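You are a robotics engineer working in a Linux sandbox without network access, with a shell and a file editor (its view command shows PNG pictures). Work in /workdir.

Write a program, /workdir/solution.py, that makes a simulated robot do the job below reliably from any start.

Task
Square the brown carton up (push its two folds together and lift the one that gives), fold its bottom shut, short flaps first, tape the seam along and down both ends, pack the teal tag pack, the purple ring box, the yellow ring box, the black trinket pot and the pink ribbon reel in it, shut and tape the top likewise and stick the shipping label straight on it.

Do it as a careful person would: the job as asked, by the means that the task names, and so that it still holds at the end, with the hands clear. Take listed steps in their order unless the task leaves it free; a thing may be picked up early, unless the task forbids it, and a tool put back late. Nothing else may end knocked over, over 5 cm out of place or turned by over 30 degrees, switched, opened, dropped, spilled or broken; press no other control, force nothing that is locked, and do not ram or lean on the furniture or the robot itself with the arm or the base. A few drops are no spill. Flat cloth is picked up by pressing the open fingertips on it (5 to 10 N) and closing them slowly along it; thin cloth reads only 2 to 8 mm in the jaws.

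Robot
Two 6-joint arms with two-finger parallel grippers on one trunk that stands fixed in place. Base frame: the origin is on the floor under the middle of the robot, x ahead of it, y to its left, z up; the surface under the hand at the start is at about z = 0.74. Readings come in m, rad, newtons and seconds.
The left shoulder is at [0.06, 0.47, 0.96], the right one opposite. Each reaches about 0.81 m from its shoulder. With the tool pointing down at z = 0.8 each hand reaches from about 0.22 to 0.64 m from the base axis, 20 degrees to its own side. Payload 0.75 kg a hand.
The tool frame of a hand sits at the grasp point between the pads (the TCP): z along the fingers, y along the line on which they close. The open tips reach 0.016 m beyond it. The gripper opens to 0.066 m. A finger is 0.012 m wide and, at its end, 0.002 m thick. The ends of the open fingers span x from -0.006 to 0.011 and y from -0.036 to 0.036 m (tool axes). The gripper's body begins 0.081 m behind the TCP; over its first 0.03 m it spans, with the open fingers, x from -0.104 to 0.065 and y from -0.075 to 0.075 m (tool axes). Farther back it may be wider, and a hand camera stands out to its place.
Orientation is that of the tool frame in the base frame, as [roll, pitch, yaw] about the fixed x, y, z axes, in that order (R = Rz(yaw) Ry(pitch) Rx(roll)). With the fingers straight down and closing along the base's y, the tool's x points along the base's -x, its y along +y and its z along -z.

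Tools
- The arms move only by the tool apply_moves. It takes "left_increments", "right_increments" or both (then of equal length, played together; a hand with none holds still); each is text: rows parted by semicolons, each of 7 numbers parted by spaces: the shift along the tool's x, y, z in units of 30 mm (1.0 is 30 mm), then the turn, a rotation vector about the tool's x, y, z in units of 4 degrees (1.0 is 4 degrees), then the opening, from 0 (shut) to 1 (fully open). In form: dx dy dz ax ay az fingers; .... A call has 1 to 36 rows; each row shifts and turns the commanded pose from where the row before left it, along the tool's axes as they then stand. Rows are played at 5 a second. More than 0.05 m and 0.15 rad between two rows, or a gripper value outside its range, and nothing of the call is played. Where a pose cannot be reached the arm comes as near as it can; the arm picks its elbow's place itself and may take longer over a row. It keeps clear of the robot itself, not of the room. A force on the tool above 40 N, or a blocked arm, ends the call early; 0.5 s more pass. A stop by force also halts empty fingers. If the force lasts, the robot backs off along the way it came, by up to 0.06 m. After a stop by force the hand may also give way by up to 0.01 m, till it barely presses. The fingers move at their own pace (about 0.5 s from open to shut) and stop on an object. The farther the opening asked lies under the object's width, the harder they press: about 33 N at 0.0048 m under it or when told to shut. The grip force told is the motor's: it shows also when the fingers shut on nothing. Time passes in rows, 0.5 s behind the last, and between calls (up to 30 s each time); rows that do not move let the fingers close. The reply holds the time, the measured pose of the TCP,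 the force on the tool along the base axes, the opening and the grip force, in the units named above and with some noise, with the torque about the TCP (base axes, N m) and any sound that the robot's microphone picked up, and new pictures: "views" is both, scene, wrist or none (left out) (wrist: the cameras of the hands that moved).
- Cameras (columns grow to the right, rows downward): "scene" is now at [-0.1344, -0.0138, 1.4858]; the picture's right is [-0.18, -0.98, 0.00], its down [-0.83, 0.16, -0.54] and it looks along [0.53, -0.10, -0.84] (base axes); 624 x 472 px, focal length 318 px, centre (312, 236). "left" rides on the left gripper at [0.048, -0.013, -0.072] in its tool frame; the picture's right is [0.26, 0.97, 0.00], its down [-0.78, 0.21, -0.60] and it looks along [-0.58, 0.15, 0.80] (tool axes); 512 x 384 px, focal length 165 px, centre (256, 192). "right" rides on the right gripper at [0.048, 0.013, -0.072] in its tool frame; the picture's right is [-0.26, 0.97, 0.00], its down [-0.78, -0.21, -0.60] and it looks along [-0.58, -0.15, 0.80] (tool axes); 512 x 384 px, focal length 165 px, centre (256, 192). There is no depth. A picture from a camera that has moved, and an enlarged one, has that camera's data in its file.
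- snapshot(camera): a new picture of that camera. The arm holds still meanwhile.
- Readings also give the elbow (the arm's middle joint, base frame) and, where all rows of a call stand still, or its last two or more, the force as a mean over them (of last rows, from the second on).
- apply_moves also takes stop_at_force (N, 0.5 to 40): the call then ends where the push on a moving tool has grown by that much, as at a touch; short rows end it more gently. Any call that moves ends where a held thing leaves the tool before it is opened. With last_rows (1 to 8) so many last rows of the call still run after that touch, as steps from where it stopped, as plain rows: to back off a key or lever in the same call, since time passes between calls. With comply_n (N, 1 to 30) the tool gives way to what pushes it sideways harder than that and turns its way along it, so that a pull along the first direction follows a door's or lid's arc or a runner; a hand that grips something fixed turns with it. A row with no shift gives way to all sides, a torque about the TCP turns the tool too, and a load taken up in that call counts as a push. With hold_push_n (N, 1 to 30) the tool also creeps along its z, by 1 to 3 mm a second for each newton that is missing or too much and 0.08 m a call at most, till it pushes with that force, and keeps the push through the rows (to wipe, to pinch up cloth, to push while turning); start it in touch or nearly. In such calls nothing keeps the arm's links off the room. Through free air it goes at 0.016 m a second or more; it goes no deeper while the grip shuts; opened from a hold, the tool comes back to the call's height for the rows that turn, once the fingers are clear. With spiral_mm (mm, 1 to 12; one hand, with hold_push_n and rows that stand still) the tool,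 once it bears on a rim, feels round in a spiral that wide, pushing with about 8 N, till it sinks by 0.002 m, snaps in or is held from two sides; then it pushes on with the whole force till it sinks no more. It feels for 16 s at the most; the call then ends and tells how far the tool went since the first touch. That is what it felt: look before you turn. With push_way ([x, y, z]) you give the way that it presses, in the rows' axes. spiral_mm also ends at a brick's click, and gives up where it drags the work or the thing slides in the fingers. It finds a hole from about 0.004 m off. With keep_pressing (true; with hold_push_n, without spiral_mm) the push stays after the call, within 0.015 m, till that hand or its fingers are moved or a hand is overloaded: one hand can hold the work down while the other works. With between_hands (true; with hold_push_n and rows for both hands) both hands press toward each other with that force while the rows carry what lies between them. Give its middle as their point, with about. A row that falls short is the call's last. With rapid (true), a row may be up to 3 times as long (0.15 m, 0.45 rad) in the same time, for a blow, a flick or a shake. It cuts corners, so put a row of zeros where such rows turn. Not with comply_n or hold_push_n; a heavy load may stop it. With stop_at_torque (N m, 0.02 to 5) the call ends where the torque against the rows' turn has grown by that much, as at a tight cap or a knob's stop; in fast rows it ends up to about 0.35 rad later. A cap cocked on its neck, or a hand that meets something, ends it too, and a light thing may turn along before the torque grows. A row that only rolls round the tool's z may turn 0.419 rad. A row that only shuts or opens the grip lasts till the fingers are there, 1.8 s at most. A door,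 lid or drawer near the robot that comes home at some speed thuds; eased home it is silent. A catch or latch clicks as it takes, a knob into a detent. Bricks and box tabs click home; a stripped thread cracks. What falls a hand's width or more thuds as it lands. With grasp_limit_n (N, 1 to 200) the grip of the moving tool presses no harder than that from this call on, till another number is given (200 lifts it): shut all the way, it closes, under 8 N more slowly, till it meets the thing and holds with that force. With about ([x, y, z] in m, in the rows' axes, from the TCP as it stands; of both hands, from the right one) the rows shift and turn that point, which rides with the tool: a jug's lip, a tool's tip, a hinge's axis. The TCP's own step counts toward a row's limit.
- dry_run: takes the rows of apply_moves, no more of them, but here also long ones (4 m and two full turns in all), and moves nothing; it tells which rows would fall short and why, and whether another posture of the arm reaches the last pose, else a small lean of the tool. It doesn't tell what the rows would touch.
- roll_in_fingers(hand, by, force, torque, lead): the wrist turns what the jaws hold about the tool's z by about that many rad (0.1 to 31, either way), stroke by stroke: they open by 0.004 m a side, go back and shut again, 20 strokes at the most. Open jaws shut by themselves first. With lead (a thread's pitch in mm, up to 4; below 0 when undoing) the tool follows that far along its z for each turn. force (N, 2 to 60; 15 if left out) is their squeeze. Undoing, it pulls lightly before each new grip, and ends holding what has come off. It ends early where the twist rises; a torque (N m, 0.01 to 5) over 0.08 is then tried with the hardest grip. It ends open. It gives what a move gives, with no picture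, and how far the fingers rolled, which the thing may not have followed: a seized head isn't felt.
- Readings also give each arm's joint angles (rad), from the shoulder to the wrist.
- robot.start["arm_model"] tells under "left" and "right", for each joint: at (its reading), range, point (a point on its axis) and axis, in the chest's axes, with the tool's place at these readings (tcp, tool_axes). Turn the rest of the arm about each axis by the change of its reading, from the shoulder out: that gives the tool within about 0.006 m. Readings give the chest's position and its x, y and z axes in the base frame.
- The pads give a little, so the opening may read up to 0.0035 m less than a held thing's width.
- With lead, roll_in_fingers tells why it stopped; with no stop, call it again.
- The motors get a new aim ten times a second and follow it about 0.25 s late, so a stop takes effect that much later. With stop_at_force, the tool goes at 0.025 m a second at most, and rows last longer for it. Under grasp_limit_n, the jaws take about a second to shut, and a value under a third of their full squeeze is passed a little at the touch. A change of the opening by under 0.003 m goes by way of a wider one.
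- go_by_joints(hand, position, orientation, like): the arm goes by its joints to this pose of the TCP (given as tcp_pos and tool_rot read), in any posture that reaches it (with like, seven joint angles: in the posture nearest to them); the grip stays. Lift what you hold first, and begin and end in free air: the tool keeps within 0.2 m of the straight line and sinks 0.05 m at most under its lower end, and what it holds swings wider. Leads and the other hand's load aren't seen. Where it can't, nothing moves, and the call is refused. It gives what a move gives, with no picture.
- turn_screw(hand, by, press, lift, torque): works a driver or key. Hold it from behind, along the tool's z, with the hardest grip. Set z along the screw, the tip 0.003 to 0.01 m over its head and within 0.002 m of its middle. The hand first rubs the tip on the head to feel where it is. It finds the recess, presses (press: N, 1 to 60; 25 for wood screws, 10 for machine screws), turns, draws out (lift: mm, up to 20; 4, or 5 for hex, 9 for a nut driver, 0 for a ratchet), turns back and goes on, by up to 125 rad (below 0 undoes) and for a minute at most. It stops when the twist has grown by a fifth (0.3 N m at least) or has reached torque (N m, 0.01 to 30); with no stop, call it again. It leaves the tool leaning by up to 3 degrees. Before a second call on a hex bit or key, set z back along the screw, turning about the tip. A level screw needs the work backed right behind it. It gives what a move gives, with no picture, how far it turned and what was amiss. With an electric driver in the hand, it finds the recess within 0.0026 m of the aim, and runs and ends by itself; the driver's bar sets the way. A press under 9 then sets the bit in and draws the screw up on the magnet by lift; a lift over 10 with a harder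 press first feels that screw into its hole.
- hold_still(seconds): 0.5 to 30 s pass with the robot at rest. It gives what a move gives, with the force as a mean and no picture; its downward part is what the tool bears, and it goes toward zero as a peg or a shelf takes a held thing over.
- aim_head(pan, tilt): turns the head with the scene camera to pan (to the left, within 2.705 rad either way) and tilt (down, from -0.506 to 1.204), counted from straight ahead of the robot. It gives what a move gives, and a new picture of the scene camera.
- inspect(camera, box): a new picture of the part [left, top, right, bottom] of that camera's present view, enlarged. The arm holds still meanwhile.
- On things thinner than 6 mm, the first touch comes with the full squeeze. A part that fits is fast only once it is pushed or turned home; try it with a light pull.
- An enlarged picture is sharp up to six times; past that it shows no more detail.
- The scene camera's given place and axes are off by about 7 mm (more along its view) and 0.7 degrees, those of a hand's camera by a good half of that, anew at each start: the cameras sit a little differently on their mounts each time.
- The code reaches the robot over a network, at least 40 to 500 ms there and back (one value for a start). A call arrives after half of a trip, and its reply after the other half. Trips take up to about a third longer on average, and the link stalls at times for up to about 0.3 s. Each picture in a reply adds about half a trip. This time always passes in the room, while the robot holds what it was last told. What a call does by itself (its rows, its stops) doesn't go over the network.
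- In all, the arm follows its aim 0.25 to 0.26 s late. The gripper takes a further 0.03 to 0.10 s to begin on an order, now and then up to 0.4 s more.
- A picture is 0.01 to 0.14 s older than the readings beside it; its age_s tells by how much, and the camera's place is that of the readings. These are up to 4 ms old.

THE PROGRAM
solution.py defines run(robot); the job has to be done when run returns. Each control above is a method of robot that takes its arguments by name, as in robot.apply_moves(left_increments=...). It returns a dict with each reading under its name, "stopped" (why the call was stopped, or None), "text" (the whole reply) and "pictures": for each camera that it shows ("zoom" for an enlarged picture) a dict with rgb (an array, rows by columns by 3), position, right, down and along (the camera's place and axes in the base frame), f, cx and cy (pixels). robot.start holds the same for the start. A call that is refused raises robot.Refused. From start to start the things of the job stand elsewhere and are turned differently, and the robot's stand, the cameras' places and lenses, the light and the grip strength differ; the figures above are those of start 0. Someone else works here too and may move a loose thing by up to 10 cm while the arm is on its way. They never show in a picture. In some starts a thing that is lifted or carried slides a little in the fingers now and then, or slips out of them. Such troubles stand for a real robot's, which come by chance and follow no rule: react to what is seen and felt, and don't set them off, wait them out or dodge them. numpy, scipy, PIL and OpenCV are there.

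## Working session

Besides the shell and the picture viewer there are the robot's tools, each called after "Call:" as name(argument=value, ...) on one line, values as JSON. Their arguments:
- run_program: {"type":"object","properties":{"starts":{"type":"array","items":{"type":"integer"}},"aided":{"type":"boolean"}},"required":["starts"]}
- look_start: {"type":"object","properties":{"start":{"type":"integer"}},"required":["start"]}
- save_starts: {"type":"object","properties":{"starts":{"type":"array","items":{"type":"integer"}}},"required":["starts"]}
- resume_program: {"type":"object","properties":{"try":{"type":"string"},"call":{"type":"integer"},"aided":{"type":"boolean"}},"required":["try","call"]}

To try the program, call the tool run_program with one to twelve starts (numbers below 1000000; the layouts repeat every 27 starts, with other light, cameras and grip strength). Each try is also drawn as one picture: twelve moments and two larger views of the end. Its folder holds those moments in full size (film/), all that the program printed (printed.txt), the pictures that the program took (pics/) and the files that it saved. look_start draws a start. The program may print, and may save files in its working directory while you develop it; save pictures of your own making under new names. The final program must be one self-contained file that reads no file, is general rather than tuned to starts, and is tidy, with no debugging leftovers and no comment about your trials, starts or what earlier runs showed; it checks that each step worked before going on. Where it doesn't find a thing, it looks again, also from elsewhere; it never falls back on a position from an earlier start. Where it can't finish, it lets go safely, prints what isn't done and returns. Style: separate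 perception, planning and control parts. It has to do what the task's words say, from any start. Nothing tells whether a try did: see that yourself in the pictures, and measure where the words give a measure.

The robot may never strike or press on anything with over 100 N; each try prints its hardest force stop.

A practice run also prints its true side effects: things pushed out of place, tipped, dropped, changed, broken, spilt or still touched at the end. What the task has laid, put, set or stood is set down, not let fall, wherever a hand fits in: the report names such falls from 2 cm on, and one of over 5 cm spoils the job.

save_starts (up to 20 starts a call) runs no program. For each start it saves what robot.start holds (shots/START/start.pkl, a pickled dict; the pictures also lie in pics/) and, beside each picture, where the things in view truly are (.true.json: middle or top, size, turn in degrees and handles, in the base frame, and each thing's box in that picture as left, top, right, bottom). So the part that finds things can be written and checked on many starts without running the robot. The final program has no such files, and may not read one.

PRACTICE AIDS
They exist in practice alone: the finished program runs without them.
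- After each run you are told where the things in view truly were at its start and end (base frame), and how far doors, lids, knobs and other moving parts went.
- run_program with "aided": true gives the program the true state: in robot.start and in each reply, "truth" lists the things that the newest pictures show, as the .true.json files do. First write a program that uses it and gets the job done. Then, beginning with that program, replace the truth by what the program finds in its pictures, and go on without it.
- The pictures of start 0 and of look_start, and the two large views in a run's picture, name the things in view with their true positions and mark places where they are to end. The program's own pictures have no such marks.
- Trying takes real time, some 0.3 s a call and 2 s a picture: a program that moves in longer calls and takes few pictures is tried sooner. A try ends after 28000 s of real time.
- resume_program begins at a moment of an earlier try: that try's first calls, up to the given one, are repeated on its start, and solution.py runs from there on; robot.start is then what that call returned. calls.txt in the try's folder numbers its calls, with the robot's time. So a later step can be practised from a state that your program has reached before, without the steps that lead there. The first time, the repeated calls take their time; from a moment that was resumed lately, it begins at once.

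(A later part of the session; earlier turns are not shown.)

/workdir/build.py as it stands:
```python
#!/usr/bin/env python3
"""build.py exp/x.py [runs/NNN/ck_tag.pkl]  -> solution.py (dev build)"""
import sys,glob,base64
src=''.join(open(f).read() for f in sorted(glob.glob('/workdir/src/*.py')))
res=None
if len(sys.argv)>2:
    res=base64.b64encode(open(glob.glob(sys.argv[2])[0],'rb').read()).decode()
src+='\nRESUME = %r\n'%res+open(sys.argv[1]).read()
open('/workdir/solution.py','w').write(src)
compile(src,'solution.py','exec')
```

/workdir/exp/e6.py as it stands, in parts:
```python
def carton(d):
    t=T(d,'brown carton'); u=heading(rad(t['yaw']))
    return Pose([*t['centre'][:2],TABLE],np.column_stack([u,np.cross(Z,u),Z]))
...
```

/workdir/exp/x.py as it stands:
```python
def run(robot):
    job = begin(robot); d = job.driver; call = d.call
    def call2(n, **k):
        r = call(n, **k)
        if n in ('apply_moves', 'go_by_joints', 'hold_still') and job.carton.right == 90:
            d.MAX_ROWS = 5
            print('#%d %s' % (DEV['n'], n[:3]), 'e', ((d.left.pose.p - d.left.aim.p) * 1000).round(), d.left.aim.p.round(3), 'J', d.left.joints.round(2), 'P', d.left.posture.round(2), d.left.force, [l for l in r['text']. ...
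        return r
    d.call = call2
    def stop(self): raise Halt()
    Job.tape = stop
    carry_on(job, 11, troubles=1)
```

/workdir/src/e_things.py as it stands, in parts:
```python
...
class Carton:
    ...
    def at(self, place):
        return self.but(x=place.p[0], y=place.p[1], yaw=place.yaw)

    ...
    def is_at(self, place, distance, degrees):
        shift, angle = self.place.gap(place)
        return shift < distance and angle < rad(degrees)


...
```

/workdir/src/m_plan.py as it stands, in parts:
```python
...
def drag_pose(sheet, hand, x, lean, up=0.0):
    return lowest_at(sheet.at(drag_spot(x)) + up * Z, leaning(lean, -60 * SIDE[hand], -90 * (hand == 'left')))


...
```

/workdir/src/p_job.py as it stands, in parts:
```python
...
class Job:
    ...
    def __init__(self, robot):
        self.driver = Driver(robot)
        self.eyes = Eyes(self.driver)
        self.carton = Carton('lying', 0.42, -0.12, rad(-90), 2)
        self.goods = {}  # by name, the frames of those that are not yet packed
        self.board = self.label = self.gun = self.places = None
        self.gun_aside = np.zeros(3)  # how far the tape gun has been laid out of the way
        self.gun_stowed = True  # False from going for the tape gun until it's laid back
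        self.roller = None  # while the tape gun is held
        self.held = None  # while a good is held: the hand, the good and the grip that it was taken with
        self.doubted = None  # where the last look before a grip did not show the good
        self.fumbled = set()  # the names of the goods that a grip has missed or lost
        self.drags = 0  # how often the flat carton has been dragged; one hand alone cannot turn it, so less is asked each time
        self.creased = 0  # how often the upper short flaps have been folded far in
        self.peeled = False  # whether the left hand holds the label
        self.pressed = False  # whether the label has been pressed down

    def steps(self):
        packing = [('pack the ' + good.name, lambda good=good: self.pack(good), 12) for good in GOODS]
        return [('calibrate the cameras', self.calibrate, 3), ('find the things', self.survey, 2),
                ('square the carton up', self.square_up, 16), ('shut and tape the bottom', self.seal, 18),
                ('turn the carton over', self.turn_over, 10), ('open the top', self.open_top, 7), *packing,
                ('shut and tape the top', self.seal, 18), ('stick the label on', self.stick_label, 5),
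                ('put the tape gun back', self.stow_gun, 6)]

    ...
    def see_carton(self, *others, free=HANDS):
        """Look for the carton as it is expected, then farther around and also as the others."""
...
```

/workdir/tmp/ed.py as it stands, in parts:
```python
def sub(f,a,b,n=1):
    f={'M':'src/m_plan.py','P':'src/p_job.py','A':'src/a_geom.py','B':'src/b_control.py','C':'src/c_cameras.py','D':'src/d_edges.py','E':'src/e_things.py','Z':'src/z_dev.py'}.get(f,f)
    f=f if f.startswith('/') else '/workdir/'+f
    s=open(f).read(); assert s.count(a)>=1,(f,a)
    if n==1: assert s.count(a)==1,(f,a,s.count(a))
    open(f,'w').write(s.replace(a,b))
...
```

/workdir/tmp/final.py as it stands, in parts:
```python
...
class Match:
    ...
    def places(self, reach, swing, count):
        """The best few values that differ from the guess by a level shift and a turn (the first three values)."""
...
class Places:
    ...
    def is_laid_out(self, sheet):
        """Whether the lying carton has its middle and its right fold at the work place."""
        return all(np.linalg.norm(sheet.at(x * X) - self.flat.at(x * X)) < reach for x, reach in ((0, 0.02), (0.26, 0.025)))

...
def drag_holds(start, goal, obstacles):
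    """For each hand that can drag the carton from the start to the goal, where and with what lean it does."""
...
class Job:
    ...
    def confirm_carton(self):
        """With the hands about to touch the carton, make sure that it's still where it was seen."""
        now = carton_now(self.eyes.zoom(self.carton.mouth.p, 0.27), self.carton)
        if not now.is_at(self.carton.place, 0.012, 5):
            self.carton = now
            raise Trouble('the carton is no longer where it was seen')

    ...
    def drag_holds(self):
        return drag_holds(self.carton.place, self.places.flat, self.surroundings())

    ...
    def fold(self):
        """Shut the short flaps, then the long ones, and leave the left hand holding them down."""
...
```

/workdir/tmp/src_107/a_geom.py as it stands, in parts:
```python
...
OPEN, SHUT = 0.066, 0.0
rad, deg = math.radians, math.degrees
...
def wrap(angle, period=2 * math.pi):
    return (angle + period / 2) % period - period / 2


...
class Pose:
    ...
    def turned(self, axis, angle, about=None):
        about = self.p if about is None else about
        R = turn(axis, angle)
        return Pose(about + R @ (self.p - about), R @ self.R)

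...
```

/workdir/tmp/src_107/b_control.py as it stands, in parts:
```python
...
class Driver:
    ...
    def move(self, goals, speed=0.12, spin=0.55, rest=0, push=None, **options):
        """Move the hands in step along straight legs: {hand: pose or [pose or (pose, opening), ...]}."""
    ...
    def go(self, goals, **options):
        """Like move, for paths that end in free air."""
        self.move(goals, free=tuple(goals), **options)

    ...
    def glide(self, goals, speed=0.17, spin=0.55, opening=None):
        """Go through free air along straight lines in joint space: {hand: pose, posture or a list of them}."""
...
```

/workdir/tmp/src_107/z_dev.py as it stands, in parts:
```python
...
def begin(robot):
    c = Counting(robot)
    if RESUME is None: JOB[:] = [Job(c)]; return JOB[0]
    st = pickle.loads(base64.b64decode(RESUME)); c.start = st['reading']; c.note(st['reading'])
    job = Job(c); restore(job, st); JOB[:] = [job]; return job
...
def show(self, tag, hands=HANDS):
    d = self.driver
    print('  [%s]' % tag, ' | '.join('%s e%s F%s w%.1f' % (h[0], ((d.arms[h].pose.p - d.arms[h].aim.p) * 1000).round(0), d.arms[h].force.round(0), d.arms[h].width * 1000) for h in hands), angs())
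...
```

```bash
cd /workdir && cp tmp/final_107.py solution.py; ./gl $(ls -d runs/*_start108 | tail -1); sed -n '/def square_up/,/def lift_fold/p' src/p_job.py; sed -n '/^class Places/,/^def long_flap_push/p' src/m_plan.py | head -112
```

```text
# runs/110_start108
  SEE upended 0.362 -0.112 -1 sh87 fl [52 77 50 87] q0.65 | err [ 3. -2. -0.] bw=92 bbf=50 rbf=89 rw=88
== step 3 call 139 t 419 
  stow 0.119 111 {centre: [0.583, -0.576, 0.789], yaw: -48.0, tilt: 90, foot_top_z: [0.676, 0.903], handles: [[0.52, -0.507, 0.772]]}
== step 3 call 147 t 452 
  stow 0.142 176 None
== step 3 call 158 t 508 
  stow 0.015 25 {centre: [0.521, -0.563, 0.769], yaw: 26.0, tilt: 0, foot_top_z: [0.74, 0.798], handles: [[0.444, -0.619, 0.769]]}
  tape [ 0.553 -0.542  0.74 ] 25 q0.58 c0.39 err [ 3. -2.]
  tape [ 0.39 -0.59  0.74] 19 q0.18 c0.12 err [-163.  -46.]
  tape [ 0.549 -0.539  0.74 ] 26 q0.50 c0.32 err [-1.  1.]
  [gun down] r e[1. 0. 2.] F[-4.  0.  1.] w21.8 bbf=50
True
    def square_up(self):
        if not self.stow_gun():
            return False
        other = Carton('upended', *self.places.shearing.p[:2], 0, 35) if self.carton.stance == 'lying' else \
            Carton('lying', 0, 0, 0, 30).at(self.places.flat)
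        carton = self.see_carton(other)
        if carton.stance == 'upended':
            if abs(carton.shear - 90) < 7:
                return True
            self.pinch()
            self.shear()
        elif carton.shear > 23 and carton.is_at(self.places.flat.shifted(0.04 * X), 0.06, 20):
            self.stand_up()
            self.see_carton(free=[])
            self.pinch(['left'])
            self.shear()
        elif carton.shear > 9 and carton.is_at(self.places.flat, 0.05, 20):
            self.squeeze()
        elif self.places.gun_shift(self.gun).any() and not self.gun_aside.any():
            self.take_gun()
            self.put_gun_back(self.places.gun_shift(self.gun))
        elif (not self.places.is_laid_out(carton.place, 0.008 * max(0, self.drags - 1))
              or set(self.drag_holds()) - set(self.eyes.calibration.touches)):
            self.drag()
        elif carton.far > -12:
            self.bend_flap()
        else:
            self.lift_fold()
        return False

    def drag_holds(self):
        return drag_holds(self.carton.place, self.places.flat, self.surroundings())

    def drag(self):
        """Slide the flat carton to the work place under the finger tips; their height on it refines the calibration."""
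        d, start, goal = self.driver, self.carton.place, self.places.flat
        holds = self.drag_holds()
        spots = {hand: drag_spot(x) for hand, (x, _) in holds.items()}
        if 'right' not in holds:
            raise Trouble('the carton is out of reach')
        if 'left' not in holds:
            goal = start.shifted(goal.at(drag_spot(-0.06)) - start.at(drag_spot(-0.06)))
        raised = both(lambda hand: 0.0)

        def tips(sheet, up=0.0):
            return both(lambda hand: drag_pose(sheet, hand, *holds[hand], up + raised[hand]), holds)

        d.glide({hand: [tips(start, 0.12)[hand], tips(start, 0.04)[hand]] for hand in holds}, opening=SHUT)
        self.confirm_carton()
        ways = both(lambda hand: np.linalg.norm(goal.at(spots[hand]) - start.at(spots[hand])) + 0.005, holds)
        press = both(lambda hand: -(4 + 7.5 * ways[hand] / max(ways.values())) * Z, holds)
        d.go(tips(start, 0.012), speed=0.08)
        d.move(tips(start), speed=0.05)
        raised['right'] = np.clip((d.right.pose.p - d.right.aim.p)[2], 0, 0.004)  # so near its shoulder, the arm is stiff
        d.move(tips(start), push=press)
        ends = both(lambda hand: goal.at(start.local(d.arms[hand].pose.p)), holds)
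        aims = tips(goal)
        for _ in range(3):
            d.move(aims, push=press, speed=0.05, rest=1)
            print('  short', [((ends[h] - d.arms[h].pose.p) * 1000).round() for h in holds])  # DEV
            aims = both(lambda hand: aims[hand].shifted((ends[hand] - d.arms[hand].pose.p) * (1, 1, 0)), holds)
        d.move(tips(goal), push=press, speed=0.05, rest=1)
        self.show('dragged', holds)  # DEV
        touches = both(lambda hand: (d.arms[hand].read_joints, lowest_spot(d.arms[hand].pose.R), goal.at(spots[hand])[2]), holds)
        print('  touch', {h: round(1000 * (d.arms[h].pose.at(t[1])[2] - t[2]), 1) for h, t in touches.items()}, holds)  # DEV
        d.go(tips(goal, 0.05))
        self.carton, self.drags = self.carton.at(goal), self.drags + 1
        if self.carton.shear <= 9:
            self.eyes.calibration.touches.update(touches)
            self.eyes.refit()

    def slip_under_flap(self, sheet):
        """Feel with the right hand's lower finger for the gap between the two layers of flaps."""
        d = self.driver
        for up in (0, 0.0015, -0.0015, 0.003):
            for radius in (0.085, 0.08):
                d.go({'right': flap_scoop(sheet, radius, up=up)}, speed=0.04, rest=1)
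            d.move({'right': flap_scoop(sheet, 0.064, up=up)}, speed=0.025, rest=1)
            self.show('under %s' % up, ['right'])  # DEV
            if (d.right.aim.p - d.right.pose.p) @ sheet.R[:, 1] < 0.007:
                return
        raise Trouble('the finger does not get under the flap')

    def bend_flap(self):
        """Bend the upper left flap up, so that the one under it can be held down."""
        d, sheet = self.driver, self.carton.place
        (x, y, lean), _ = roomiest('left', WALL_PINS, self.surroundings(), 0.04, lambda *pin: [wall_pin(sheet, *pin, up) for up in (0.04, 0)])
        flap = sheet.shifted((x + 0.025) / 2 * sheet.R[:, 0])
        print('  pin', x, lean, _)  # DEV
        d.glide({'left': wall_pin(sheet, -0.09, y, lean, 0.13), 'right': flap_scoop(flap, 0.09, up=0.1, x=0.05)}, opening={'left': 0.04, 'right': OPEN})
        d.go({'left': wall_pin(sheet, x, y, lean, 0.04), 'right': flap_scoop(flap, 0.09, up=0.054)})
        self.confirm_carton()
        d.go({'left': wall_pin(sheet, x, y, lean, 0.016), 'right': flap_scoop(flap, 0.09, up=0.014)}, speed=0.08)
        d.move({'left': wall_pin(sheet, x, y, lean)}, speed=0.05)
        d.move({'left': wall_pin(sheet, x, y, lean)}, push={'left': -14 * Z})
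        self.slip_under_flap(flap)
        d.move({'right': [flap_scoop(flap, 0.06, angle) for angle in (8, 25, 45, 60)]}, speed=0.05, rest=5)
        d.move({'right': [flap_scoop(flap, 0.06, 45), flap_scoop(flap, 0.065, 25), flap_scoop(flap, 0.095, 10)]}, speed=0.05)
        d.go({'left': wall_pin(sheet, x - 0.015, y, lean, 0.11), 'right': flap_scoop(flap, 0.095, up=0.06, x=0.04)})
        self.park(['right'])
        self.carton = self.carton.but(far=-20)

    def lift_fold(self):
class Places:
    """Where the work is done: clear of the board on the left, yet in reach of the left hand."""

    def __init__(self, board):
        edge = min(board.at(BOARD_HALF * (a, b, 0))[1] for a in (-1, 1) for b in (-1, 1))
        self.stretch = np.interp(edge, (-0.054, -0.005), (1.4, 0))  # how much the left hand's spots have to come toward it
        self.flat = level(0.445 - 0.006 * self.stretch, min(-0.06, edge - 0.145 + 0.003 * self.stretch), rad(-90))
        self.slide = vec(0.445 + np.clip(edge - 0.035, -0.05, 0) - self.flat.p[0], min(0, edge - 0.205 - self.flat.p[1]), 0)  # gives the left hand room to lean over
        self.closing = {stance: level(x, min(-0.10, edge - 0.097), 0) for stance, x in (('upended', 0.365), ('on end', 0.375), ('upright', 0.385))}
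        self.shearing = self.closing['upended'].shifted(0.045 * X)
        self.relays = [level(x, min(-0.02, edge - 0.05), 0) for x in (0.32, 0.39)]
        self.spare = [level(*board.at(x, y, 0)[:2], 0, TABLE + BOARD_HEIGHT) for x in (-0.06, 0, 0.06) for y in (-0.085, -0.03, 0.03, 0.085)]
        self.spare.append(level(0.37, 2 * board.p[1] - edge + 0.05, 0))
        self.packing = level(0.365, self.relays[0].p[1] - 0.237, 0)

    def is_laid_out(self, sheet, slack):
        """Whether the lying carton has its middle and its right fold at the work place."""
        return all(np.linalg.norm(sheet.at(x * X) - self.flat.at(x * X)) < reach + slack for x, reach in ((0, 0.02), (0.26, 0.025)))

    def gun_shift(self, gun):
        """How far the tape gun has to be moved to let the right hand work at the right fold."""
        fold = self.flat.at(0.3, -0.015, 0)
        return next((-aside * Y for aside in (0, 0.03) if np.linalg.norm(gun.p - aside * Y - fold) > 0.105), -0.05 * Y)


# ---- The lying carton. `sheet` is its place: x toward the right fold, y toward the top flaps. ----

def drag_spot(x):
    """A spot on the upper face."""
    return vec(x, 0, np.interp(x, (-0.1, -0.06, 0.11), (0.0072, 0.0085, 0.012)))


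def drag_pose(sheet, hand, x, lean, up=0.0):
    return lowest_at(sheet.at(drag_spot(x)) + up * Z, leaning(lean, -60 * SIDE[hand], -90 * (hand == 'left')))


def drag_holds(start, goal, obstacles):
    """For each hand that can drag the carton from the start to the goal, where and with what lean it does."""
    holds = {}
    for hand, spots, leans in (('left', (-0.06, -0.08, -0.095), (28, 36, 44, 22)), ('right', (0.11,), (15, 25, 35))):
        hold, merit = roomiest(hand, itertools.product(spots, leans), obstacles, SHUT,
                               lambda x, lean: [drag_pose(sheet, hand, x, lean, up) for sheet in (start, goal) for up in (0.12, 0)])
        if merit > 0.65:
            holds[hand] = hold
    return holds


WALL_PINS = [(-0.025, 0.008, 48), (-0.035, 0.008, 48), (-0.095, 0.004, 36), (-0.095, -0.003, 30)]  # x, y and lean


def wall_pin(sheet, x, y, lean, up=0.0):
    """The left hand on the upper left wall."""
    return sheet @ lowest_at(drag_spot(x) + vec(0, y, up), leaning(lean, 25, -90), 0.04)


def flap_scoop(sheet, radius, angle=0, up=0.0, x=0.015):
    """The right hand's lower finger under the upper left flap, on an arc about its crease."""
    return sheet @ tip_at(vec(x, -0.045 - radius * cos(angle), 0.006 + radius * sin(angle) + up), leaning(45, 102, 0), y=-OPEN / 2)


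def flap_pin(sheet, y, up):
    """The left hand on the lower flap, under the bent one."""
    return sheet @ lowest_at(vec(-0.04, y, 0.003 + up), leaning(40, 60, -90))


def fold_scoop(sheet, radius, angle=0, up=0.0, lean=None):
    """The right hand's lower finger under the right fold, on an arc about the crease that it hinges on."""
    axes = leaning(min(55, 32 + angle / 2) if lean is None else lean, 180, 0)
    return sheet @ tip_at(vec(0.11 + radius * cos(angle), -0.04, 0.003 + radius * sin(angle) + up), axes, y=-OPEN / 2)


def left_fold_push(sheet, shear, gap=0.0, up=0.0):
    """The left hand's shut fingers against the left fold, leaning away as the wall comes up."""
    share = np.interp(shear, (30, 60), (0, 1))
    return sheet @ lowest_at(vec(-0.112 - gap, -0.015, 0.002 + up), turn(X, rad(12 - 10 * share)) @ leaning(14 + 21 * share, 0, -90))


def right_fold_push(sheet, shear, gap=0.0):
    """The right hand's fingers against the right fold, reaching a little below it."""
    axes = leaning(max(0, 10 - shear / 6), 180, 90)
    fold = vec(0.113 + 2 * HALF_WIDTH * cos(shear) + gap, -0.015, 0.005 + 2 * HALF_WIDTH * sin(shear))
    return sheet @ Pose(fold - axes @ vec(0.0144, 0, -0.002), axes)


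def tipped(carton, tilt):
    """The mouth of the lying carton when it's tilted up about its far edge."""
    return carton.mouth.turned(carton.place.R[:, 0], -rad(tilt), carton.place.at(0, 0.12, 0))


def raising(carton, place):
    """The mouth's frames on the way from lying to hanging 0.03 m over the place."""
    frames, start = [], carton.walls.p
    for share in np.linspace(0.2, 1, 5):
        mouth = tipped(carton, 15 + 75 * share).turned(Z, wrap(place.yaw - carton.walls.yaw) * math.sin(1.2 * share) / math.sin(1.2))
        middle = start + (place.p - start) * vec(share, share ** 3, 0) - 0.02 * math.sin(math.pi * share) * Y
        frames.append(mouth.shifted((middle - mouth.at(-MOUTH.p)) * (1, 1, 0) + min(0.03, 0.05 * share) * Z))
    return frames


# ---- The standing carton. `mouth` is its frame amid the upper creases. ----

def flap_grip(carton, hand, splay, lean=None):
    """The hand pinching its side's long flap, which is splayed outward; the fingers lean as much or as given."""
    side = SIDE[hand]
    slant, along = (0, 0) if hand == 'right' else (0, -0.04) if carton.stance == 'upright' else (12, -0.02)
    flap, back = (vec(0, side * sin(angle), cos(angle)) for angle in (splay, splay if lean is None else lean))
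    crease = side * (HALF_WIDTH * heading(rad(carton.shear)) + CARD / 2 * Y) + along * X
    return carton.mouth @ Pose(crease + 0.046 * flap, tool_axes(X * sin(slant) - back * cos(slant), np.cross(back, X)))


def short_flap_push(mouth, hand, angle, face, lean, out=0.0, up=0.0):
    """Shut finger tips on the near (left hand) or the far short flap; face is 1 for its outside, -1 for its inside."""
```

```bash
cd /workdir; grep -v TEXT runs/104_start101/log.txt | cut -c1-170 | sed -n 1,48p; sed -n '/^def roomiest/,/^$/p' src/m_plan.py; sed -n '/def roomiest/,/^class Places/p' src/m_plan.py | tail -14; sed -n '/def lift_fold/,/def squeeze/p' src/p_job.py; grep -h "touch" runs/*_start20/log.txt runs/*_start74/log.txt runs/*_start17/log.txt runs/*_start71/log.txt | cut -c1-150
```

```text
== step 0 call 0 t 0 
calibration 1391 [136  59  98  90 148 113 120 121  57 149  38 147  54  42  19] 0.0008 1.0
== step 1 call 29 t 38 
  teal [0.354 0.171 0.748] 91 q0.70 c0.31 
  purple [ 0.306 -0.001  0.748] -90 q0.58 c0.25 
  purple [0.202 0.374 0.748] 5 q0.16 c0.10 
  purple [0.222 0.375 0.748] 2 q0.32 c0.10 
  yellow [0.405 0.    0.748] -0 q0.59 c0.22 
  black [0.305 0.086 0.748] -0 q0.56 c0.52 
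  pink [0.405 0.087 0.748] -0 q0.60 c0.28 
  pink [0.598 0.01  0.748] -0 q0.23 c0.18 
  pink [0.609 0.013 0.748] -0 q0.16 c0.18 
  shipping [0.587 0.022 0.815] 27 q0.61 c0.38 
  tape [ 0.511 -0.561  0.74 ] 7 q0.55 c0.36 
  tape [ 0.394 -0.597  0.74 ] 9 q0.14 c0.12 
== step 2 call 37 t 38 
  SEE lying 0.423 -0.204 -84 sh3 fl [0 0 0 0] q0.61 |  
  short [array([0., 5., 0.])]
  short [array([-3.,  4., -0.])]
  short [array([-3.,  2., -1.])]
  [dragged] r e[ 2. -4.  1.] F[4. 0. 6.] w0.2 
  touch {'right': (1.9)} {'right': (0.11, 15)}
calibration 1391 [136  59  98  90 148 113 120 121  57 149  38 147  54  42  19] 0.0008 0.9
== step 2 call 50 t 73 
  SEE lying 0.448 -0.184 -85 sh3 fl [0 0 0 0] q0.60 |  
  short [array([-3.,  1., -1.])]
  short [array([-0.,  1., -1.])]
  short [array([ 0.,  1., -1.])]
  [dragged] r e[-2. -3. -0.] F[-4. -2. 14.] w0.2 
  touch {'right': (1.0)} {'right': (0.11, 15)}
calibration 1391 [136  59  98  90 148 113 120 121  57 149  38 147  54  42  19] 0.0008 0.9
== step 2 call 61 t 90 
  SEE lying 0.443 -0.186 -86 sh3 fl [0 0 0 0] q0.60 |  
  pin -0.095 30 0.8572735533030618
  [under 0] r e[-6.  1. -2.] F[-7. -5.  7.] w65.7 
== step 2 call 78 t 139 
  SEE lying 0.449 -0.183 -83 sh3 fl [  0   0   0 -21] q0.59 |  
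  short [array([-2.,  1.,  1.])]
  short [array([-2.,  0.,  0.])]
  short [array([0., 1., 0.])]
  [dragged] r e[ 1. -2. -1.] F[-6. -2. 20.] w0.0 
  touch {'right': (0.3)} {'right': (0.11, 15)}
calibration 1391 [136  59  98  90 148 113 120 121  57 149  38 147  54  42  19] 0.0008 0.9
== step 2 call 89 t 157 
  SEE lying 0.447 -0.183 -83 sh3 fl [  0   0   0 -21] q0.59 |  
Trying again, as the left hand cannot reach [ 0.324 -0.143  0.765] pointing [ 0.59 -0.25 -0.77].
== step 2 call 97 t 179 
  SEE lying 0.449 -0.182 -84 sh3 fl [ 0  0  0 -8] q0.59 |  
def roomiest(hand, options, obstacles, opening, poses_for):
    """The first option whose poses the hand takes with room to spare, and a merit of 1; failing that, the best one and less."""
    model, outline = ARMS[hand], hand_outline(opening)

def roomiest(hand, options, obstacles, opening, poses_for):
    """The first option whose poses the hand takes with room to spare, and a merit of 1; failing that, the best one and less."""
    model, outline = ARMS[hand], hand_outline(opening)

    def merit(poses):
        return min(1, model.best_ease(poses) / 0.08, obstacles.distance(np.concatenate([pose.at(outline) for pose in poses])) / 0.01)

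    return max(((option, merit(poses_for(*option))) for option in options), key=lambda result: result[1])


class Places:
    def lift_fold(self):
        """Hold the lower layer down and lift the right fold, which gives, out of the dead flat."""
        d, sheet = self.driver, self.carton.place
        pinned = sheet.shifted(0.012 * self.places.stretch * Y)
        d.glide({'left': [flap_pin(pinned, -0.135, 0.12), flap_pin(pinned, -0.135, 0.05)],
                 'right': [fold_scoop(sheet, 0.16, up=0.12), fold_scoop(sheet, 0.162, up=0.05)]},
                opening={'left': SHUT, 'right': OPEN})
        self.confirm_carton()
        d.go({'left': flap_pin(pinned, -0.135, 0.012), 'right': fold_scoop(sheet, 0.162, up=0.012)}, speed=0.06)
        d.go({'left': flap_pin(pinned, -0.128, 0.004), 'right': fold_scoop(sheet, 0.162, up=0.004)}, speed=0.04)
        d.move({'left': [flap_pin(pinned, -0.11, 0.004), flap_pin(pinned, -0.11, 0)]}, speed=0.04)
        d.move({'left': flap_pin(pinned, -0.11, 0)}, push={'left': -16 * Z})
        d.go({'right': fold_scoop(sheet, 0.16)}, speed=0.03, rest=1)
        d.move({'right': fold_scoop(sheet, 0.145)}, speed=0.04)
        self.show('under', ['right'])  # DEV
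        arc = ((0.145, 5), (0.143, 10), (0.139, 20), (0.136, 35), (0.136, 50))
        d.move({'right': [fold_scoop(sheet, *spot) for spot in arc]}, speed=0.05)
        self.show('lifted')  # DEV
        d.move({'right': [fold_scoop(sheet, 0.136, angle) for angle in (35, 20)]}, speed=0.05)
        d.move({'right': [fold_scoop(sheet, 0.14, 8), fold_scoop(sheet, 0.17, up=0.027, lean=35)]}, speed=0.06)
        d.go({'left': [flap_pin(pinned, -0.14, 0.012), flap_pin(pinned, -0.14, 0.1)], 'right': fold_scoop(sheet, 0.19, up=0.09, lean=10)})
        self.carton = self.carton.but(shear=16)

    def squeeze(self):
  touch {'right': (1.7)} {'right': (0.11, 15)}
  touch {'right': (1.3)} {'right': (0.11, 15)}
  touch {'left': (0.8), 'right': (0.8)} {'left': (-0.095, 28), 'right': (0.11, 15)}
  touch {'left': (0.6), 'right': (0.8)} {'left': (-0.095, 28), 'right': (0.11, 15)}
  touch {'right': (1.8)} {'right': (0.11, 15)}
  touch {'right': (0.8)} {'right': (0.11, 15)}
  touch {'right': (0.3)} {'right': (0.11, 15)}
  touch {'right': (0.7)} {'right': (0.11, 15)}
  touch {'right': (0.3)} {'right': (0.11, 15)}
  touch {'left': (0.8), 'right': (-0.3)} {'left': (-0.08, 36), 'right': (0.11, 15)}
  touch {'right': (0.4)} {'right': (0.11, 15)}
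  touch {'left': (1.0), 'right': (0.6)} {'left': (-0.08, 36), 'right': (0.11, 15)}
```

```bash
cd /workdir && cat > exp/turn.py <<'EOF'
def run(robot):
    job = begin(robot); d = job.driver; DEV['pics'] = False
    for x, force, angle in ((0.22, 4, -8), (0.22, 9, -8), (0.25, 4, 8), (0.19, 4, 8)):
        start = job.see_carton().place
        goal = start.turned(Z, rad(angle))
        tip = lambda s, up=0.0: {'right': drag_pose(s, 'right', x, 15, up)}
        d.glide({'right': [tip(start, 0.08)['right'], tip(start, 0.04)['right']]}, opening=SHUT)
        d.go(tip(start, 0.012), speed=0.08); d.move(tip(start), speed=0.05)
        d.move(tip(start), push={'right': -force * Z}); job.show('on', ['right'])
        d.move(tip(goal), push={'right': -force * Z}, speed=0.05, rest=1); job.show('turned %s' % ((x, force, angle),), ['right'])
        d.go(tip(goal, 0.08))
    job.see_carton()
EOF
./build.py exp/turn.py runs/104_start101/ck_0089.pkl
```

```text
(no output)
```

Call:
resume_program(try="104_start101", call=89)

```text
start 101: the program ran to its end; ended at 201 s after 29 calls; force stops 0; side effects: none; picture: runs/111_start101/film.png
truly, at the start (base frame, m): teal tag pack middle [0.357, 0.171, 0.76], turned 0.0 degrees; brown carton inside top [0.386, -0.208, 0.818], turned -84.0 degrees; purple ring box middle [0.308, 0.0, 0.768], turned 0.0 degrees; yellow ring box middle [0.408, 0.0, 0.768], turned 0.0 degrees; black trinket pot middle [0.308, 0.087, 0.771], turned 0.0 degrees; pink ribbon reel middle [0.408, 0.087, 0.761], turned 0.0 degrees; shipping label middle [0.589, 0.022, 0.815], turned -64.0 degrees; brown carton back bottom flap middle [0.358, -0.362, 0.751], turned to 0.0 degrees (shut 90.0, open 0.0); brown carton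 back wall middle [0.441, -0.353, 0.751], turned to 178.0 degrees (shut 90.0, open 0.0); black work board middle [0.358, 0.085, 0.744], turned 0.0 degrees; brown carton back top flap middle [0.525, -0.344, 0.751], turned to 0.0 degrees (shut 90.0, open 0.0); brown carton front bottom flap middle [0.342, -0.212, 0.742], turned to 0.0 degrees (shut 90.0, open 0.0); brown carton left bottom flap middle [0.343, -0.177, 0.748], turned to 0.0 degrees (shut 90.0, open 0.0); brown carton left wall middle [0.422, -0.169, 0.748], turned to 2.0 degrees (shut 90.0, open 0.0); brown carton front top flap middle [0.509, -0.195, 0.742], turned to 0.0 degrees (shut 90.0, open 0.0); brown carton left top flap middle [0.502, -0.16, 0.748], turned to 0.0 degrees (shut 90.0, open 0.0)
truly, at the end (base frame, m): brown carton middle [0.464, -0.186, 0.742], turned -88.0 degrees; teal tag pack middle [0.357, 0.171, 0.76], turned 0.0 degrees; brown carton inside top [0.424, -0.188, 0.818], turned -88.0 degrees; purple ring box middle [0.308, 0.0, 0.768], turned 0.0 degrees; yellow ring box middle [0.408, 0.0, 0.768], turned 0.0 degrees; black trinket pot middle [0.308, 0.087, 0.771], turned 0.0 degrees; pink ribbon reel middle [0.408, 0.087, 0.761], turned 0.0 degrees; shipping label middle [0.589, 0.022, 0.815], turned -64.0 degrees; brown carton back wall middle [0.47, -0.336, 0.751], turned to 178.0 degrees (shut 90.0, open 0.0); brown carton right bottom flap middle [0.391, -0.374, 0.744], turned to 0.1 degrees (shut 90.0, open 0.0); brown carton back top flap middle [0.554, -0.333, 0.751], turned to 0.0 degrees (shut 90.0, open 0.0); brown carton back bottom flap middle [0.386, -0.339, 0.751], turned to 0.0 degrees (shut 90.0, open 0.0); brown carton left bottom flap middle [0.385,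 -0.154, 0.762], turned to -21.6 degrees (shut 90.0, open 0.0); brown carton left wall middle [0.463, -0.151, 0.748], turned to 2.0 degrees (shut 90.0, open 0.0); brown carton left top flap middle [0.543, -0.148, 0.748], turned to 0.0 degrees (shut 90.0, open 0.0); brown carton front bottom flap middle [0.38, -0.19, 0.742], turned to 0.1 degrees (shut 90.0, open 0.0)
truly, parts that move: brown carton back bottom flap turns from 90 (shut) to 0 (open) degrees: 0 at the start, 0 to 0 on the way, 0 at the end; brown carton back wall turns from 90 (shut) to 0 (open) degrees: 178 at the start, 178 to 178 on the way, 178 at the end; brown carton back top flap turns from 90 (shut) to 0 (open) degrees: 0 at the start, 0 to 0 on the way, 0 at the end; brown carton front bottom flap turns from 90 (shut) to 0 (open) degrees: 0 at the start, 0 to 0.1 on the way, 0.1 at the end; brown carton left bottom flap turns from 90 (shut) to 0 (open) degrees: 0 at the start, -47 to 0 on the way, -21.6 at the end; brown carton left wall turns from 90 (shut) to 0 (open) degrees: 2 at the start, 2 to 2 on the way, 2 at the end; brown carton front top flap turns from 90 (shut) to 0 (open) degrees: 0 at the start, 0 to 0.1 on the way, 0.1 at the end; brown carton left top flap turns from 90 (shut) to 0 (open) degrees: 0 at the start, 0 to 0 on the way, 0 at the end
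```

```bash
cd /workdir && cp tmp/final_107.py solution.py; ./gl $(ls -d runs/*_start101 | tail -1)
```

```text
# runs/111_start101
  SEE lying 0.447 -0.183 -83 sh3 fl [  0   0   0 -21] q0.59 |  
  [on] r e[ 2.  1. -1.] F[-2. -1.  1.] w0.0 
  [turned (0.22, 4, -8)] r e[ 0. -1. -2.] F[ 3. -1. -2.] w0.0 
  SEE lying 0.465 -0.186 -95 sh3 fl [  0   0   0 -21] q0.63 |  
  [on] r e[-1. -0. -3.] F[1. 1. 7.] w0.0 
  [turned (0.22, 9, -8)] r e[-2. -2. -2.] F[ 4. -0.  1.] w0.0 
  SEE lying 0.478 -0.192 -106 sh2 fl [  0   0   0 -21] q0.59 |  
  [on] r e[-2.  1. -3.] F[-1. -1.  3.] w0.0 
  [turned (0.25, 4, 8)] r e[-2.  1. -2.] F[-4.  0.  2.] w0.0 
  SEE lying 0.460 -0.188 -95 sh2 fl [  0   0   0 -21] q0.64 |  
  [on] r e[-1. -1. -2.] F[1. 2. 4.] w0.0 
  [turned (0.19, 4, 8)] r e[-2.  1. -2.] F[-6. -1.  7.] w0.0 
  SEE lying 0.462 -0.186 -88 sh3 fl [  0   0   0 -20] q0.60 |  
```

```bash
cd /workdir && python3 - <<'EOF'
import sys; sys.path.insert(0,'tmp')
from ed import *
sub('P',"""        self.drags = 0  # how often the flat carton has been dragged; one hand alone cannot turn it, so less is asked each time
""","""        self.drags = 0  # how often the flat carton has been dragged or turned; after many times, less is asked of its place
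""")
sub('P','''        elif (not self.places.is_laid_out(carton.place, 0.008 * max(0, self.drags - 1))
''','''        elif (self.drags < 7 and carton.is_at(self.places.flat, 0.04, 45) and not carton.is_at(self.places.flat, 0.04, 3.5)
              and 'left' not in self.drag_holds()):
            self.swivel()
        elif (not self.places.is_laid_out(carton.place, 0.008 * max(0, self.drags - 5))
''')
sub('P',"('square the carton up', self.square_up, 16)","('square the carton up', self.square_up, 20)")
sub('P','''    def slip_under_flap(self, sheet):''','''    def swivel(self):
        """Turn the flat carton straight with the right hand alone, which draws it round lightly near the right fold."""
        d, start = self.driver, self.carton.place
        goal = start.turned(Z, wrap(self.places.flat.yaw - start.yaw))

        def tips(sheet, up=0.0):
            return drag_pose(sheet, 'right', 0.19, 15, up)

        d.glide({'right': [tips(start, 0.1), tips(start, 0.04)]}, opening=SHUT)
        self.confirm_carton()
        d.go({'right': tips(start, 0.012)}, speed=0.08)
        d.move({'right': tips(start)}, speed=0.05)
        for sheet in (start, goal):
            d.move({'right': tips(sheet)}, push={'right': -5 * Z}, speed=0.05, rest=1)
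        d.go({'right': tips(goal, 0.08)})
        self.carton, self.drags = self.carton.at(goal), self.drags + 1

    def slip_under_flap(self, sheet):''')
sub('M','''        return all(np.linalg.norm(sheet.at(x * X) - self.flat.at(x * X)) < reach + slack for x, reach in ((0, 0.02), (0.26, 0.025)))''',
'''        return all(np.linalg.norm(sheet.at(x * X) - self.flat.at(x * X)) < reach + slack
                   for x, reach in ((0, 0.02 - 0.007 * self.stretch), (0.26, 0.025)))''')
EOF
grep -n "def is_at" -A4 src/e_things.py | head; grep -n "def turned" -A5 src/a_geom.py; time timeout 400 python3 tmp/rep.py 2 20 17 0 2>&1 | tail -20
```

```text
78:    def is_at(self, place, distance, degrees):
79-        shift, angle = self.place.gap(place)
80-        return shift < distance and angle < rad(degrees)
81-
82-
96:    def turned(self, axis, angle, about=None):
97-        about = self.p if about is None else about
98-        R = turn(axis, angle)
99-        return Pose(about + R @ (self.p - about), R @ self.R)
100-
101-    def toward(self, other, share):
20 edge -0.040 t 239
17 edge -0.038 t 227
0 edge 0.012 t 206
drag:lyin l joint 0.054 [-55.  64.  45.  -3.  43.   7.] starts [20]
drag:lyin l goods 0.011 finger line222 starts [20]
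bend_flap:lyin r plate 0.007 rail line279 starts [20, 17]
bend_flap:lyin l goods 0.009 cube line274 starts [20]
lift_fold:lyin l plate 0.007 rail line303 starts [20, 17]
squeeze:lyin l goods 0.005 cube line319 starts [20, 17]
squeeze:lyin l joint 0.064 [-59.  63.  45.   3.  54.  31.] starts [20, 17]
stand_up:lyin r plate 0.008 rail line332 starts [20, 17]
pinch:upen l carton 0.009 finger line362 starts [17, 20]
drag:lyin CARTON gun 0.010  starts [17]
real	0m30.151s
user	0m29.374s
sys	0m0.661s
```

```bash
cd /workdir && ./final.py && cp solution.py tmp/final_112.py && rm -rf tmp/src_112 && cp -r src tmp/src_112
```

```text
undefined set()
used once ['__add__', '__matmul__', '__repr__']
2708 lines; longest 165 [1054, 1055, 1058, 1275, 1281, 1964, 1966, 2009, 2016, 2148, 2163, 2392, 2406, 2680]
```

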